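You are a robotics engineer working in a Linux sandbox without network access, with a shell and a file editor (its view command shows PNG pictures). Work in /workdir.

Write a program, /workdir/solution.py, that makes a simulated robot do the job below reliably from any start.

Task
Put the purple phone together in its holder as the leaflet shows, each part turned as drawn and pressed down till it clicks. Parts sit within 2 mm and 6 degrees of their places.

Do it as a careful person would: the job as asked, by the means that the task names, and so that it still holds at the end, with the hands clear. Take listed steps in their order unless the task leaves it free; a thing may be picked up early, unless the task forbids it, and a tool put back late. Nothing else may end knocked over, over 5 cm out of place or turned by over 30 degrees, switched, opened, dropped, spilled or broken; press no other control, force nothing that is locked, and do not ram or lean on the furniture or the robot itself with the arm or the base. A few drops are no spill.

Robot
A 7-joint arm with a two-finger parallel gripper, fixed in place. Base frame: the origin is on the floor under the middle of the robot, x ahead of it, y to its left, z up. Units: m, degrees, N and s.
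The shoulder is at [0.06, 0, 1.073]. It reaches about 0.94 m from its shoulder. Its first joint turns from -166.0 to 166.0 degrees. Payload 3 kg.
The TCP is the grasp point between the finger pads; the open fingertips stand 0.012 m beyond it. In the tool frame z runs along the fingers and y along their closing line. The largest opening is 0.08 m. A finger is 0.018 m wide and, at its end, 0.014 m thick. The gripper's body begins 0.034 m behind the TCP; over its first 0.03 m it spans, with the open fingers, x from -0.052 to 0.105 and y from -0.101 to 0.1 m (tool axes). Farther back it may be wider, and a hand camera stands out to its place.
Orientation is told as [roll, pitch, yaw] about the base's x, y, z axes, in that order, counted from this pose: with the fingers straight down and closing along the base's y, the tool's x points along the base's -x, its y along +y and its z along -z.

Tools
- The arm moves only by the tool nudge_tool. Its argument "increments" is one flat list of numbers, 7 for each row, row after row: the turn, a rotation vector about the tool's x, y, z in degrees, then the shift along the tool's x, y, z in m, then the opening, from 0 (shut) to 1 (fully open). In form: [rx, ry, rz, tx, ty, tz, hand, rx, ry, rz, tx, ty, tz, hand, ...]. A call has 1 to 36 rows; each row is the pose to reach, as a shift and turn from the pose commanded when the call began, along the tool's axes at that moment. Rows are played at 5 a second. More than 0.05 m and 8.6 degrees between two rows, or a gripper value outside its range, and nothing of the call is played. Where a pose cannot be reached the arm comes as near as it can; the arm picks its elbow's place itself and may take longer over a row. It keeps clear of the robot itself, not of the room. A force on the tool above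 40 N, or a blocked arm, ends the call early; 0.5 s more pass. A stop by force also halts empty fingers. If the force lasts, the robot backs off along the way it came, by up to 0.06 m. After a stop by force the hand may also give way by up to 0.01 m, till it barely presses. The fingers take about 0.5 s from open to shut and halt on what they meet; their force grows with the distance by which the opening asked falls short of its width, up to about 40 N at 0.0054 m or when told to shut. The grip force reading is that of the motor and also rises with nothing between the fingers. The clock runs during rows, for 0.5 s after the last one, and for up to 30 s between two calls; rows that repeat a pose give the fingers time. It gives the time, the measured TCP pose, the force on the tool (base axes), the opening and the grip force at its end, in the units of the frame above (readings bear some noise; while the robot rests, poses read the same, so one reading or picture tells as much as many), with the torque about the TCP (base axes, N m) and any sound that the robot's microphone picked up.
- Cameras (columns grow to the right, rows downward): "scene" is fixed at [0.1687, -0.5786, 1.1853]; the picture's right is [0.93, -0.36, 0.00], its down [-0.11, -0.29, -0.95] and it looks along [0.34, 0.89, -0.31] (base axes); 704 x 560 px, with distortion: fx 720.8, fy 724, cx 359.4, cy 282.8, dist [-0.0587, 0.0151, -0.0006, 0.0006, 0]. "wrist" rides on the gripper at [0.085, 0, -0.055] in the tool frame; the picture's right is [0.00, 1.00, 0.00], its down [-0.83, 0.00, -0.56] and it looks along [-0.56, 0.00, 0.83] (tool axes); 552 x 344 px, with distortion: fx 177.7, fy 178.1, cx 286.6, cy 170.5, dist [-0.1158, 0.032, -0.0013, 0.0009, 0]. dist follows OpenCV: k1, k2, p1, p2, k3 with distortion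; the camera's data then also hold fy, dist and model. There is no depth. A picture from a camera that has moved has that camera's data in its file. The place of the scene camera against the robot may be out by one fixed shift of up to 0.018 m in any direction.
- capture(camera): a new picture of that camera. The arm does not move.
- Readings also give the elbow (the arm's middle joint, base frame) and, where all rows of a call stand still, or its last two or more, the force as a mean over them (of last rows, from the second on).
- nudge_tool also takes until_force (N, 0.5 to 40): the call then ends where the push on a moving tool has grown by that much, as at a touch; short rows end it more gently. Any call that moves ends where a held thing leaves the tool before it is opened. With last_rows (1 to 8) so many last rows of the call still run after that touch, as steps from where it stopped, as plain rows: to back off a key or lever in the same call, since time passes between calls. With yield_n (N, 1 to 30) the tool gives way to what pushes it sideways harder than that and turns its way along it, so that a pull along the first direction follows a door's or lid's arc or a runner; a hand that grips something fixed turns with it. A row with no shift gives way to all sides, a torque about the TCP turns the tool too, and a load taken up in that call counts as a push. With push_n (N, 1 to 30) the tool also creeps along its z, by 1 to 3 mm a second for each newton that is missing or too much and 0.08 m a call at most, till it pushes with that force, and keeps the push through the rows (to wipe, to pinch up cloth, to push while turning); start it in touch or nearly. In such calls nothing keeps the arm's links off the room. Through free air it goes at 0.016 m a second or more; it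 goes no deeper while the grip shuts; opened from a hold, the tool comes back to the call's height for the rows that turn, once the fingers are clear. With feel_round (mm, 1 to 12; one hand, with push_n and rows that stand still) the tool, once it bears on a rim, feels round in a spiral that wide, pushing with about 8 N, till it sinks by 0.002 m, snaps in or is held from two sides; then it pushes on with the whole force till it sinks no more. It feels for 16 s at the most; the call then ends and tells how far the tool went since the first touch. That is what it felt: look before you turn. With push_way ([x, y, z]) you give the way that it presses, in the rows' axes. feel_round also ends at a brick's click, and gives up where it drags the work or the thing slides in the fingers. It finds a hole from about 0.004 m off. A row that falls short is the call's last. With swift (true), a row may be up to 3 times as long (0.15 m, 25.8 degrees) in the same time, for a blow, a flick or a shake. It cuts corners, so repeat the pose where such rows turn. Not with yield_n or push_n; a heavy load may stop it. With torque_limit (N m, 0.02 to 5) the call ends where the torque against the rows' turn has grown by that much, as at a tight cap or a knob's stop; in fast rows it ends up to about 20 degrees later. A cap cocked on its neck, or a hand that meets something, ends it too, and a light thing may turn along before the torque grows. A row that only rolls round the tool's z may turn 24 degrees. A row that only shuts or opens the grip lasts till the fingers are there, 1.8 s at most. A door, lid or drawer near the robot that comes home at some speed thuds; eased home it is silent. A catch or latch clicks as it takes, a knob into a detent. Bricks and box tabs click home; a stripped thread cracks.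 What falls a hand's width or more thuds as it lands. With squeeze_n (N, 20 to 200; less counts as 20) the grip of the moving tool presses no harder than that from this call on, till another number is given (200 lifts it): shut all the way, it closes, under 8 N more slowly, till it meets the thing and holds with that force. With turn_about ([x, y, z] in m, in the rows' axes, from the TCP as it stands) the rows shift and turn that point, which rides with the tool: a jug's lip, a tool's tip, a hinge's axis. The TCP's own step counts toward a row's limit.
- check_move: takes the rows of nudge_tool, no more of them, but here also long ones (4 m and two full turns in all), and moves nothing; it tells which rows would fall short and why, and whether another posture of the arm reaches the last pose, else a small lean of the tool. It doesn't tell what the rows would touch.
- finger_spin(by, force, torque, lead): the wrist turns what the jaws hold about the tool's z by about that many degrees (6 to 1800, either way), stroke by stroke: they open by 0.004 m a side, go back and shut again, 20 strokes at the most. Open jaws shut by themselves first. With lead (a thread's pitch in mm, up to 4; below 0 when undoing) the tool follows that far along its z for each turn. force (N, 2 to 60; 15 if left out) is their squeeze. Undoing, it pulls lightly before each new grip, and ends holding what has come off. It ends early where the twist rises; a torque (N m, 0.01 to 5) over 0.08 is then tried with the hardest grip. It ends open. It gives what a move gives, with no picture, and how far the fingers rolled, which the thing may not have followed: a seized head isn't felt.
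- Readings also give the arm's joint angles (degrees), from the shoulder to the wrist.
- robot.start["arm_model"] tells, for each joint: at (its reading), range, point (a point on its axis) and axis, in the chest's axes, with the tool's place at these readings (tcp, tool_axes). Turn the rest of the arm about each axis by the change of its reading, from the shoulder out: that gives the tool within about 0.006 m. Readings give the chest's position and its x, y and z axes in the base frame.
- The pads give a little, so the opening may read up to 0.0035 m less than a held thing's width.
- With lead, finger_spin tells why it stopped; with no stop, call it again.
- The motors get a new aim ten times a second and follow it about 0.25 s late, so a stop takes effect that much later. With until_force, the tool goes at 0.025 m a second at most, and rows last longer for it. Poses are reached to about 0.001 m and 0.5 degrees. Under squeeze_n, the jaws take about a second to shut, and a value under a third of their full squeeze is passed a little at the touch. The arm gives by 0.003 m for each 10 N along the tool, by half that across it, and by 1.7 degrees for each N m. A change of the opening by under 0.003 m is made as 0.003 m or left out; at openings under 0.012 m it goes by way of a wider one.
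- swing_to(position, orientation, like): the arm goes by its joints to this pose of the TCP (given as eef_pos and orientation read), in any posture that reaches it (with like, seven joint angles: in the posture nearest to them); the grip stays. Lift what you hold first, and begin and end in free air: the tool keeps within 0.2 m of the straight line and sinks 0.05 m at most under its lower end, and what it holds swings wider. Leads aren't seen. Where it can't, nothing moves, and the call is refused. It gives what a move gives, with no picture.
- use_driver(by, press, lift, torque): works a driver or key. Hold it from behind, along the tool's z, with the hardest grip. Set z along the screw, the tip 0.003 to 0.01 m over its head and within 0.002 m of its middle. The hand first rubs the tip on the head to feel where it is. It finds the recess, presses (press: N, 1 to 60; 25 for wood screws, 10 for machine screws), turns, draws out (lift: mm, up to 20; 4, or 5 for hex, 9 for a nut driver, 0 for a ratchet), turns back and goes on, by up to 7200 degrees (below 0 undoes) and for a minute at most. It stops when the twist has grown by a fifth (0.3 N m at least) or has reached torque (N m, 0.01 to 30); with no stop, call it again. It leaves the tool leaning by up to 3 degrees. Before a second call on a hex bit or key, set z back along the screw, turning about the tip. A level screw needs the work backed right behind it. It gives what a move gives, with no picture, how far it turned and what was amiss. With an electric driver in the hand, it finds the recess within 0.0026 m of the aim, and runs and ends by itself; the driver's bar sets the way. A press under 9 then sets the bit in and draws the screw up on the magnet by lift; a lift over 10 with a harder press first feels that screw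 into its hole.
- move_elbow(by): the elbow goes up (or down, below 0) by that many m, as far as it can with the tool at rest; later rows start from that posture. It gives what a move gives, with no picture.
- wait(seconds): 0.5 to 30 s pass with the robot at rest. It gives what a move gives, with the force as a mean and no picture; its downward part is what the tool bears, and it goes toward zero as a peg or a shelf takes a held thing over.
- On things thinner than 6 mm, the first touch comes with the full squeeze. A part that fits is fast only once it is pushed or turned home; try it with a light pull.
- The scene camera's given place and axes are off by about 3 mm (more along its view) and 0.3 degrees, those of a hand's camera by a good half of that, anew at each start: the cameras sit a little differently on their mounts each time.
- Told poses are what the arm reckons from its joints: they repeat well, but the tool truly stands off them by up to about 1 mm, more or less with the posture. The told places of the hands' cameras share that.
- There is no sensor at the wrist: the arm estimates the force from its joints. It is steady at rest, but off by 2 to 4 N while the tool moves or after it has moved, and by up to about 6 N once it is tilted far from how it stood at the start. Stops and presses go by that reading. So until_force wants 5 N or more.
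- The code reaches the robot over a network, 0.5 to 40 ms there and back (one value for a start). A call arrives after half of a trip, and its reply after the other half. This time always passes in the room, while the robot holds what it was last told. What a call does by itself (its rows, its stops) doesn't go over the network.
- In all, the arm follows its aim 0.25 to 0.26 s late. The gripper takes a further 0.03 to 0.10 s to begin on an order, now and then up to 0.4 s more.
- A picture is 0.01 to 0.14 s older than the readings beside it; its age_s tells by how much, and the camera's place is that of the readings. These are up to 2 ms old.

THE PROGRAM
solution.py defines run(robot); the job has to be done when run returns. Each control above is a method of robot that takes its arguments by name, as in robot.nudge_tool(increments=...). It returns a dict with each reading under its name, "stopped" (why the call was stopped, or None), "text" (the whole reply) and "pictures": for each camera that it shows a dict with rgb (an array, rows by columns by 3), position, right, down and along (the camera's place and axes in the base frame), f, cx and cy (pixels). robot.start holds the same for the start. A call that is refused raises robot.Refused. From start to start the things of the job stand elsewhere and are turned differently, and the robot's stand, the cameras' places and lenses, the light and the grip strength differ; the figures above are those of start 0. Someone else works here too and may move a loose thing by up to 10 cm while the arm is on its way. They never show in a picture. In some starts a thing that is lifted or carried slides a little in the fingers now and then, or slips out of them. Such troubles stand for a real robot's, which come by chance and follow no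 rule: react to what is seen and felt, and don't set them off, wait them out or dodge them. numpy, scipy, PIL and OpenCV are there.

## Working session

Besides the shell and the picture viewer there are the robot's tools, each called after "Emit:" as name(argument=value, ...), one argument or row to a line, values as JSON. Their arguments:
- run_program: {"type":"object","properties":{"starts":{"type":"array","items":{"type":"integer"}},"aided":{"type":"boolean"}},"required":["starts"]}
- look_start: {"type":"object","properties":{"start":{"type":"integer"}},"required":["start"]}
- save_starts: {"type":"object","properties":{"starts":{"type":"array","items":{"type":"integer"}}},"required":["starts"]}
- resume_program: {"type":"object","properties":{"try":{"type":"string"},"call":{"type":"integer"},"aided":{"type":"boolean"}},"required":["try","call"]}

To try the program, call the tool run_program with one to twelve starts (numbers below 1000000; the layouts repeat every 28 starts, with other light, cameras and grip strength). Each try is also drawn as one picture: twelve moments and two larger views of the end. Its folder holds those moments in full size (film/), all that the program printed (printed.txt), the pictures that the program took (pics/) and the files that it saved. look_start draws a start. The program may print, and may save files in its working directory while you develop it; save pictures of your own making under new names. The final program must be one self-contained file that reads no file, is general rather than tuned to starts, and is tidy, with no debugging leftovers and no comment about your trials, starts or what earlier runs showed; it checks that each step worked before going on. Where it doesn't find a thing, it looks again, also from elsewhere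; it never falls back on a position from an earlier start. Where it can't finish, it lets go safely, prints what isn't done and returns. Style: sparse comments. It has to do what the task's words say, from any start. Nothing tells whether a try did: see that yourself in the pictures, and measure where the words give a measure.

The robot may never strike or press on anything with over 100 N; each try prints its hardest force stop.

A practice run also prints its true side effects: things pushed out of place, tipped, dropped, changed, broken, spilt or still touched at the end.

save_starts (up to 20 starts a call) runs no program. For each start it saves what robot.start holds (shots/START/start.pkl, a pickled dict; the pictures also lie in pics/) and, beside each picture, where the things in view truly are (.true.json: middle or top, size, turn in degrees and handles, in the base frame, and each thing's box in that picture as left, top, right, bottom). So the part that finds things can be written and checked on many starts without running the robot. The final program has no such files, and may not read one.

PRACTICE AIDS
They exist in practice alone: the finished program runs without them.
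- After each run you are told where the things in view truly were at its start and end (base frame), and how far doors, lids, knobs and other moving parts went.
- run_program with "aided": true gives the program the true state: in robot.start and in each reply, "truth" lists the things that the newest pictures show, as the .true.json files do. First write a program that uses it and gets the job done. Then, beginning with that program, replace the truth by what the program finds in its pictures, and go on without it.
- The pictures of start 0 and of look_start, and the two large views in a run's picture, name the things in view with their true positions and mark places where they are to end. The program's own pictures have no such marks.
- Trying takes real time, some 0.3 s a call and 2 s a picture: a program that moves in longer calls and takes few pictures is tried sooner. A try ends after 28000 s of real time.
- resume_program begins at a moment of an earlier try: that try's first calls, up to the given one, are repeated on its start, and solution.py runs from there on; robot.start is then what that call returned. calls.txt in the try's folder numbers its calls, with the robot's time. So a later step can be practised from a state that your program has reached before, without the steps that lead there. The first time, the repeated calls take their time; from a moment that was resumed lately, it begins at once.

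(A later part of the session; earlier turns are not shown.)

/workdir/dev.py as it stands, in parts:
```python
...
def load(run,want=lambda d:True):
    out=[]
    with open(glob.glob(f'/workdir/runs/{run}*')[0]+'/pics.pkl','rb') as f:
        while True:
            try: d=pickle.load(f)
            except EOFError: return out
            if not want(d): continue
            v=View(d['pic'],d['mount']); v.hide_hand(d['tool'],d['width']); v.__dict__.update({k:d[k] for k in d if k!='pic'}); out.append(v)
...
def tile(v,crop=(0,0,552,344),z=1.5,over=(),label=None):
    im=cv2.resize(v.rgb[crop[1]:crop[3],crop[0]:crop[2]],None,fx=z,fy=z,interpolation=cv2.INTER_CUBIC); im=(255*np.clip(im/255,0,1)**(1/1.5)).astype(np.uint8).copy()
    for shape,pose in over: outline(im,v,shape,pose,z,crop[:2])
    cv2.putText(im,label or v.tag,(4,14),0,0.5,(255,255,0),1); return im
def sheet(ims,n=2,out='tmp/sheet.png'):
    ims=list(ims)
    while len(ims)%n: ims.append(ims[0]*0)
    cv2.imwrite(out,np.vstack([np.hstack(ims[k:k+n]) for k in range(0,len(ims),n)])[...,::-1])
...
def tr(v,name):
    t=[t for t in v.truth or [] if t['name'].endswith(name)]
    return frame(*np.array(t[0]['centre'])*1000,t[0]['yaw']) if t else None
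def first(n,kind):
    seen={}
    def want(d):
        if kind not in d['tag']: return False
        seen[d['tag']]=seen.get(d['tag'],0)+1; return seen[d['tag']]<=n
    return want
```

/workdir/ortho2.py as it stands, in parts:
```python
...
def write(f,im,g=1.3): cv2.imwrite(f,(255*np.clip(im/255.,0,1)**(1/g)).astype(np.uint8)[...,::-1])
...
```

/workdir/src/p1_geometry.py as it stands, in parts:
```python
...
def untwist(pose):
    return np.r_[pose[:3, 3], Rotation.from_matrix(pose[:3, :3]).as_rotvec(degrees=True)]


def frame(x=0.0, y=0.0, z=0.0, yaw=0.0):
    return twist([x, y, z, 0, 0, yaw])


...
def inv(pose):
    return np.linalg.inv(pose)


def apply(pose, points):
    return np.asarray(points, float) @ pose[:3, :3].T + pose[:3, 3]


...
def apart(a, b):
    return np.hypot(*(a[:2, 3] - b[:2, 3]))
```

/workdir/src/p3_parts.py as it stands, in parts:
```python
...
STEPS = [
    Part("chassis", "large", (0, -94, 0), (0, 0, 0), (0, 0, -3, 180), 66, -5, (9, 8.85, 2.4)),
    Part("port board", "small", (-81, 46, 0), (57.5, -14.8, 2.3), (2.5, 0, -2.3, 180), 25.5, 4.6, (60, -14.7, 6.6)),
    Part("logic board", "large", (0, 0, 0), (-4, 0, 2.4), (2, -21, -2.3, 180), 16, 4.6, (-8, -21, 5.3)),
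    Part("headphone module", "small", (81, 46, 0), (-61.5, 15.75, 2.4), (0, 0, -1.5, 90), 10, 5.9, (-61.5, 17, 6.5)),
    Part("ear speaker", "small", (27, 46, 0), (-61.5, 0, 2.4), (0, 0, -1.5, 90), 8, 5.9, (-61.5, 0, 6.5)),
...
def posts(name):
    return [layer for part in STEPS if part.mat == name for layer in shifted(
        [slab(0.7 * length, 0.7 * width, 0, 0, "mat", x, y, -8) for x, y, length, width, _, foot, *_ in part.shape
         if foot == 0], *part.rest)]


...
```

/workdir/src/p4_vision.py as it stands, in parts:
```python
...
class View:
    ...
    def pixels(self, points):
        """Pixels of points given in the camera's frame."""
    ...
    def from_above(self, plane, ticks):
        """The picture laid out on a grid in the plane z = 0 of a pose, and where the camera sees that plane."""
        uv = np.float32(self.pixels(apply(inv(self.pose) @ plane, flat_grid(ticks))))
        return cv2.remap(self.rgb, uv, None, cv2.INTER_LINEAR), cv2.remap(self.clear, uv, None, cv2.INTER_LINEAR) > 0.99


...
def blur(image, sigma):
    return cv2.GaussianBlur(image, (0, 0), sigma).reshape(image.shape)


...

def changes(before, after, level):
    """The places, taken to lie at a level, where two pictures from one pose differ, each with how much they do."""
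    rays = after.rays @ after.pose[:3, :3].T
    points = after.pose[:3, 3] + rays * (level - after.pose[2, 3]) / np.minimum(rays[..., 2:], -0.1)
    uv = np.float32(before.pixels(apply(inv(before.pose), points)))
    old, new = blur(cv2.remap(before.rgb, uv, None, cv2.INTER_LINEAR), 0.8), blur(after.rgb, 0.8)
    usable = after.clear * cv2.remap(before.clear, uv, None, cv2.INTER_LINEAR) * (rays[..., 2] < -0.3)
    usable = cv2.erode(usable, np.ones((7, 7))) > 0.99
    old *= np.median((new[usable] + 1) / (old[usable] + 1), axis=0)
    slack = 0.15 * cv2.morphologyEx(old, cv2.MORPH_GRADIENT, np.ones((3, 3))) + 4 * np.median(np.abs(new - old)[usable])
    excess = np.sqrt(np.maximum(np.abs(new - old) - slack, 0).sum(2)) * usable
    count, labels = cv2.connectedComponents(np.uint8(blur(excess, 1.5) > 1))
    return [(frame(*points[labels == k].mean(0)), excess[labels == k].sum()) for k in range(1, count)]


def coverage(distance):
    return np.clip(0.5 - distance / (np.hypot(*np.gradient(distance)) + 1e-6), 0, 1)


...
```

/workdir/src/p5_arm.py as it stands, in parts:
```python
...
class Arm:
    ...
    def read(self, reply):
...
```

```bash
cd /workdir && cat > a.py <<'E'
from dev import *
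ims=[]
for r,n,k in (('037_start4','selfie camera',1),('037_start6','headphone module',0)):
    o=[v for v in load(r,first(4,n+' overviews'))]
    before,after=o[k],o[k+2]; level=after.phone[2,3]-4
    rays = after.rays @ after.pose[:3, :3].T
    points = after.pose[:3, 3] + rays * (level - after.pose[2, 3]) / np.minimum(rays[..., 2:], -0.1)
    uv = np.float32(before.pixels(apply(inv(before.pose), points)))
    old, new = blur(cv2.remap(before.rgb, uv, None, cv2.INTER_LINEAR), 0.8), blur(after.rgb, 0.8)
    print(np.median(new/(old+1e-3),axis=(0,1)),np.median(np.abs(new-old)),untwist(inv(before.pose)@after.pose))
    ims+=[tile(after,z=1.3),cv2.resize(np.uint8(np.clip(128+5*(new-old),0,255)),None,fx=1.3,fy=1.3)]
sheet(ims)
E
python3 a.py
```

```text
[1.05 1.05 1.05] 6.0238647 [-1.26  1.05  0.97  0.    0.39 -0.17]
[0.99 0.99 0.99] 1.6689072 [ 0.65 -0.58 -0.03  0.02 -0.18 -0.13]
```

View /workdir/tmp/sheet.png

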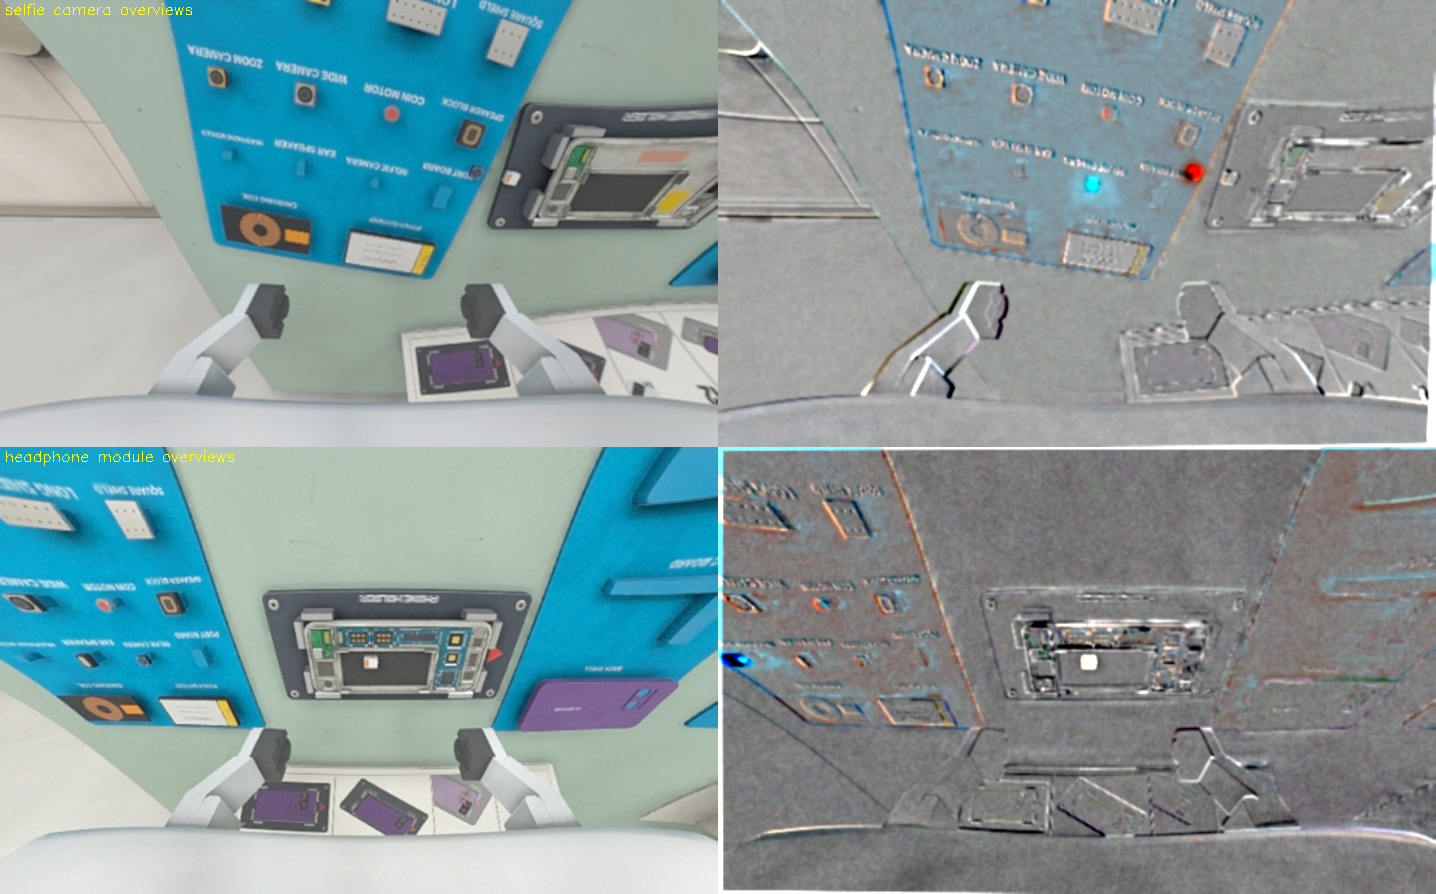

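```bash
cd /workdir && python3 - <<'E'
p='src/p4_vision.py'; s=open(p).read()
a=s.index('def changes('); b=s.index('def coverage(')
s=s[:a]+'''def changes(before, after, level, size):
    """The places, taken to lie at a level, where two pictures from one pose differ, each with how much they do."""
    rays = after.rays @ after.pose[:3, :3].T
    points = after.pose[:3, 3] + rays * (level - after.pose[2, 3]) / np.minimum(rays[..., 2:], -0.1)
    uv = np.float32(before.pixels(apply(inv(before.pose), points)))
    old, usable = (cv2.remap(image, uv, None, cv2.INTER_LINEAR) for image in (before.rgb, before.clear))
    usable = np.float32(usable * after.clear * (rays[..., 2] < -0.5) > 0.99)
    usable = cv2.erode(usable, np.ones((9, 9)))[..., None]
    gain = np.median(((after.rgb + 1) / (old + 1))[usable[..., 0] > 0], axis=0)
    sigma = 1 + size / 8
    difference = blur((after.rgb - gain * old) * usable, sigma)
    slack = 0.3 * cv2.morphologyEx(blur(old, sigma), cv2.MORPH_GRADIENT, np.ones((3, 3)))
    strength = np.linalg.norm(np.maximum(np.abs(difference) - slack, 0), axis=2)
    peaks = (strength == cv2.dilate(strength, np.ones((int(5 * sigma),) * 2))) & (strength > 4)
    return [(frame(*point), amount) for point, amount in zip(points[peaks], strength[peaks])]


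'''+s[b:]
open(p,'w').write(s)
E
cat > a.py <<'E'
from dev import *
for r in ('037_start1','037_start4','037_start6'):
  vs=load(r,first(4,'overviews'))
  for p in STEPS:
    n=p.name; o=[v for v in vs if v.tag==n+' overviews']
    if len(o)<4: continue
    t=tr(o[2],n); t=t if t is not None else tr(o[3],n)
    if t is None: continue
    post=o[0].mats[p.mat]@frame(*p.rest[:2])
    ch=sorted([c for k in (0,1) for c in changes(o[k],o[k+2],o[0].phone[2,3]-4,p.size)],key=lambda c:-c[1])
    print(r[-1],n[:8],' '.join((f'*[{apart(c,t):.0f}]' if apart(c,t)<8+.8*p.size else 'p' if apart(c,post)<8+.8*p.size else '')+str(int(w)) for c,w in ch[:8]),len(ch))
E
python3 a.py
```

```text
1 chassis *[37]87 p81 *[58]78 *[26]67 8 5
1 port boa *[8]98 *[16]92 *[18]84 *[12]83 16 15 15 14 63
1 logic bo *[41]69 *[38]67 p65 *[39]59 *[46]58 p57 *[44]52 *[31]51 10
1 headphon p170 p142 *[6]137 *[6]60 *[9]43 40 *[13]39 38 238
1 ear spea *[10]95 *[2]87 p85 p78 37 29 25 20 92
1 selfie c *[2]122 *[9]101 p76 p76 38 25 22 22 224
1 coin mot p129 p114 *[5]100 *[3]97 25 24 21 20 284
1 square s *[6]125 *[14]112 p111 p111 34 26 19 18 73
1 zoom cam *[6]150 *[10]109 p99 44 38 33 27 23 182
1 wide cam p103 *[7]99 *[4]89 p86 37 21 19 17 148
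1 memory c p164 *[5]102 22 17 16 15 14 14 84
1 micro si p187 *[3]87 *[12]61 39 29 28 27 25 114
1 long shi *[10]109 p109 *[4]108 p105 p103 p102 17 16 40
1 link boa p168 *[3]66 28 p24 p22 p22 *[10]19 14 100
1 pouch ba p161 p159 *[12]141 p124 61 *[7]47 9 8 19
4 chassis *[47]159 p144 *[25]124 *[55]123 *[44]121 *[38]105 *[23]83 7
4 logic bo *[33]89 *[24]86 p78 p77 75 p71 p65 *[40]60 8
4 headphon p217 *[2]217 p215 *[2]210 39 34 25 24 181
4 selfie c *[3]96 *[3]95 p94 p90 33 32 31 31 203
4 coin mot p162 p155 *[2]144 *[4]122 50 43 38 37 212
4 speaker  *[3]142 p135 *[3]133 p128 29 26 26 24 128
4 square s p130 p126 *[11]40 *[12]32 28 *[12]26 24 23 92
4 zoom cam *[7]139 p124 *[5]119 51 47 42 40 38 170
4 wide cam p122 *[7]120 *[3]117 p115 39 38 27 26 88
4 memory c p206 *[4]121 *[13]86 35 35 34 30 30 102
4 micro si p247 *[5]111 *[12]60 *[15]35 33 28 p27 26 111
4 long shi p143 p135 *[6]130 *[4]121 p120 26 18 16 51
4 link boa *[4]212 p192 *[3]186 *[14]168 44 44 *[11]24 22 76
4 pouch ba p189 p183 *[22]181 *[18]150 p148 *[23]126 *[38]49 19 17
6 chassis p152 *[39]136 p133 *[25]126 *[38]76 16 6
6 port boa p124 p118 *[8]106 *[10]44 44 *[6]41 *[8]40 30 103
6 headphon *[7]276 p231 p213 56 47 *[12]47 35 33 174
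6 ear spea *[7]140 p130 *[3]124 p108 36 31 31 30 153
6 selfie c p114 p105 *[10]63 56 *[12]48 *[11]47 *[11]46 *[12]41 331
6 coin mot p197 p183 *[4]156 *[4]142 64 43 39 33 392
6 square s *[3]192 p190 *[3]158 p145 55 26 24 23 131
6 zoom cam p152 *[4]78 48 45 44 44 40 39 308
6 wide cam 60 60 60 55 44 34 31 28 177
6 long shi p171 *[2]170 p162 *[3]147 p137 39 36 32 87
6 link boa p236 p233 p225 *[4]118 *[8]93 *[12]75 50 43 135
6 pouch ba *[8]252 *[24]232 *[17]230 p206 p201 p155 8 7 16
```

```bash
cd /workdir && f(){ python3 summ.py $1 "$2" 9000 | grep -v "^changes\|^close\|^search\|^refine" | cut -c1-130 | head -$3; }; f 037_start1 logic 16; f 037_start9 chassis 14; f 037_start4 headph 12;  f 037_start1 pouch 9; f 037_start4 antenna 12; f 037_start6 shell 10
```

```text
== runs/037_start1
gripped 16 15.1 16.2 T<0.5 0.2 1.6 y-1 t0>
>> INJECTED: the held thing left the tool None [] [-0.1, 1.2, -0.1] [-0.1, 55.1, 43.3, 97.7, -49.1, 48.4, -21.7]
TROUBLE INJECTED: the held thing left the tool T<-166.2 -46.3 -9.1 y-5 t0>
fitted [-166.76  -46.56  -10.35   -4.64] 0.0 0.43 T<0.5 0.3 1.3 y-0 t0>
free grip [ 13.2  -21.    -0.45 180.  ] 16 1.75 False 1.02
>> stopped in row 4: the force on the tool passed its limit at  None [] [0.7, -0.1, 0.6] [8.1, 59.8, 42.1, 90.9, -50.0, 49.6, -15.
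TROUBLE stopped in row 4: the force on the tool passed its limit at 40 N (the readings are from after the stop); the commanded pos
fitted [-166.78  -46.62  -10.54   -4.68] 0.0 0.46 T<0.5 0.3 1.5 y-0 t0>
free grip [ 13.2  -21.    -0.26 180.  ] 16 1.56 False 1.11
felt 7.68 False
TROUBLE the fingers do not get down beside the logic board T<-166.2 -46.3 -9.1 y-5 t0>
fitted [-166.77  -46.65  -10.54   -4.66] 0.0 0.45 T<0.5 0.4 1.5 y-0 t0>
free grip [ 19.8  -21.    -0.26 180.  ] 16 1.56 False 2.05
felt 0.07 False
gripped 16 15.1 21.2 T<0.5 0.4 1.5 y-0 t0>
== runs/037_start9
gripped 66 65.5 70.6 T<-1.0 -0.1 3.8 y1 t0>
>> INJECTED: the held thing left the tool None [] [-2.7, 2.1, 0.8] [42.6, 51.1, 37.1, 99.7, -42.0, 44.0, -33.8]
TROUBLE INJECTED: the held thing left the tool T<-96.1 -65.8 3.0 y1 t17>
fitted [-95.92 -64.18  -0.29   0.08] 16.43 0.46 T<-0.2 -1.7 3.3 y1 t17>
free grip [-19.08  -3.24 -11.25 178.94] 66 6.24 False -0.62
felt -0.62 False
gripped 66 43.7 71.0 T<2.0 6.1 7.3 y-1 t27>
TROUBLE the chassis is not held by its sides T<-94.0 -58.1 7.0 y-1 t27>
fitted [-92.65 -64.69  -1.93   0.26] 15.62 0.45 T<-0.6 -1.1 2.9 y1 t17>
free grip [-26.    -2.65  -9.58 179.33] 66 4.76 False -0.28
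felt -0.4 False
gripped 66 42.5 71.0 T<0.8 5.9 8.9 y-1 t29>
TROUBLE the chassis is not held by its sides T<-91.8 -58.8 7.0 y-1 t29>
== runs/037_start4
gripped 10 9.2 15.2 T<-0.4 -0.5 1.2 y0 t0>
>> INJECTED: the held thing left the tool None [] [1.0, -0.8, -0.1] [41.4, 41.7, 29.8, 112.2, -35.0, 35.1, 55.2]
TROUBLE INJECTED: the held thing left the tool T<98.5 1.1 -6.6 y-11 t0>
fitted [  2.01 -20.17 -13.29 179.64] 0.0 0.19 T<-96.4 -21.9 6.7 y169 t0>
fitted [ 98.43   0.74  -7.43 -10.96] 0.0 0.91 T<-0.0 0.4 0.8 y-0 t0>
free grip [-0.    0.   -0.37 90.  ] 10 4.37 True 3.0
TROUBLE the hand did not reach its place T<98.5 1.1 -6.6 y-11 t0>
fitted [ 37.89 -21.09  -5.53  89.05] 0.0 0.06 T<23.2 -60.2 -1.1 y-100 t0>
fitted [308.74 -11.28 -14.6  -93.18] 9.08 0.18 T<-0.7 -210.6 8.0 y82 t0>
fitted [ 94.39 -43.21 -11.34  23.72] 9.33 0.31 T<21.6 39.0 4.8 y-35 t0>
free grip [-0.14 -7.86  2.36 89.51] 10 1.32 False 0.22
== runs/037_start1
gripped 38 37.1 42.8 T<0.8 -0.1 1.2 y0 t0>
>> INJECTED: the held thing left the tool None [] [-0.6, 0.7, -0.8] [-18.7, 61.8, 53.9, 98.7, -61.6, 54.6, -28.6]
TROUBLE INJECTED: the held thing left the tool T<78.8 59.7 -7.1 y-11 t11>
fitted [ 78.17  59.15  -8.72 -11.27] 10.37 0.6 T<0.5 0.6 1.6 y0 t11>
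free grip [ 26.4    0.01  -0.06 179.61] 37.6 0.75 False -1.36
felt 0.1 False
>> stopped in row 1: the held thing left the tool; the commande None [] [-2.7, 0.5, 7.2] [-25.6, 62.2, 50.7, 97.6, -61.1, 51.4, -2
gripped 37.6 17.6 42.8 T<-1.2 9.4 3.6 y0 t22>
== runs/037_start4
gripped 50 49.2 55.6 T<>
>> INJECTED: the held thing left the tool None [] [-1.4, -0.7, 0.5] [31.4, 55.2, 50.1, 106.3, -57.3, 48.4, -7.7]
TROUBLE INJECTED: the held thing left the tool T<>
fitted [  1.23 -39.47  -4.48 -40.92] 26.12 0.23 T<>
TROUBLE there is no room for the fingers beside the antenna cover T<>
fitted [ 170.01 -138.68  -10.83   78.59] 0.0 0.19 T<>
fitted [  1.64 -39.53  -3.66 -41.2 ] 27.15 0.19 T<>
free grip [  0.  -11.2   1.   90. ] 7.6 4.7 False 2.91
>> stopped in row 4: the force on the tool passed its limit at  None [] [-0.8, 2.1, 1.2] [-0.6, 35.3, 50.1, 145.3, -70.5, 28.1, -1
TROUBLE stopped in row 4: the force on the tool passed its limit at 40 N (the readings are from after the stop); the commanded pos
fitted [ 170.17 -138.66  -10.92   79.04] 0.0 0.24 T<>
== runs/037_start6
gripped 66 65.6 71.0 T<>
>> INJECTED: the held thing left the tool None [] [-1.0, -0.8, -0.7] [13.9, 67.7, 59.1, 103.7, -61.5, 43.7, -35.9]
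TROUBLE INJECTED: the held thing left the tool T<>
fitted [-22.23   4.79  -4.32  -0.07] 0.0 0.08 T<>
fitted [-224.01   71.09  -17.51    0.43] 0.0 0.29 T<>
fitted [ -2.65 -20.51 -15.71   0.55] 6.64 0.07 T<>
fitted [ 188.73 -129.23    1.93   -5.9 ] 0.0 0.0 T<>
TROUBLE there is no room for the fingers beside the back shell T<>
fitted [-21.16   5.04  -5.74  -0.09] 0.0 0.09 T<>
```

```bash
cd /workdir
cat > a.py <<'E'
from dev import *
ims=[]
for r,n,m in (('037_start4','camera bezel','small'),('037_start4','back shell','large')):
  o=load(r,first(4,n+' overviews')); v=o[3] if m=='small' else o[3]
  M=v.mats[m]; st=0.4; t=np.arange(-150,150,st)
  im,seen=v.from_above(M,t); im=(255*np.clip(im/255*1.5,0,1)**.8).astype(np.uint8).copy()
  for x,y,a,b,*_ in posts(m): cv2.rectangle(im,(int((x-a/2+150)/st),int((y-b/2+150)/st)),(int((x+a/2+150)/st),int((y+b/2+150)/st)),(255,0,255),1)
  ims.append(im[::-1,60:-60])
sheet(ims)
E
python3 a.py; cat x17.py | head -40
```

```text
def exp(self):
    P,arm,rng=prep(self); M=self.mats["small"]
    h=180 if int(round(self.phone[1,3]/50))%2 else 150
    names=["link board","square shield","micro sim","memory card","long shield","zoom camera","ear speaker","coin motor","headphone module","speaker block","port board","camera bezel","wide camera","selfie camera","antenna cover"]
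    for k,name in enumerate(names):
        part=P[name]; pose=self.locate(part,M@frame(*part.rest[:2],0,part.rest[2]))
        self.grip_for=lambda part,pose: hand_at(0,0,part.grip[2]*(part.grip[2]<0),part.grip[3],-18)
        held=self.pick(part,pose); del self.grip_for
        spot=self.phone@frame(80-40*(k%5),-80-35*(k//5),-13.8); p=[80,90][k%2]
        up=spot@hand_at(0,0,70,h); self.travel(up)
        a=spot@hand_at(0,0,90,h,p); b=spot@hand_at(0,0,52*np.sin(np.radians(p))-46*np.cos(np.radians(p))+8,h,p)
        ok=arm.move(a) and arm.move(b,pace=10); e=untwist(inv(b)@arm.pose); j=arm.reply["joint angles"]
        w=arm.width; arm.set_fingers(part.width+12); 
        arm.move(a,pace=15); arm.move(up)
        self.look_from(self.overhead(spot@frame(yaw=180),20),30,name+" flipped"); t=now(self,part)
        log("TRIAL",name.replace(" ","_"),h,p,ok,"dw %.1f"%(w-part.width),np.abs(e).max(),j,t and (apply(inv(spot),np.array(t["centre"])*1000).round(),t["tilt"]))
    for x in (-50,50): self.look_from(self.phone@camera_over(x,-170,30,90),80,"all")
Job.run=exp
```

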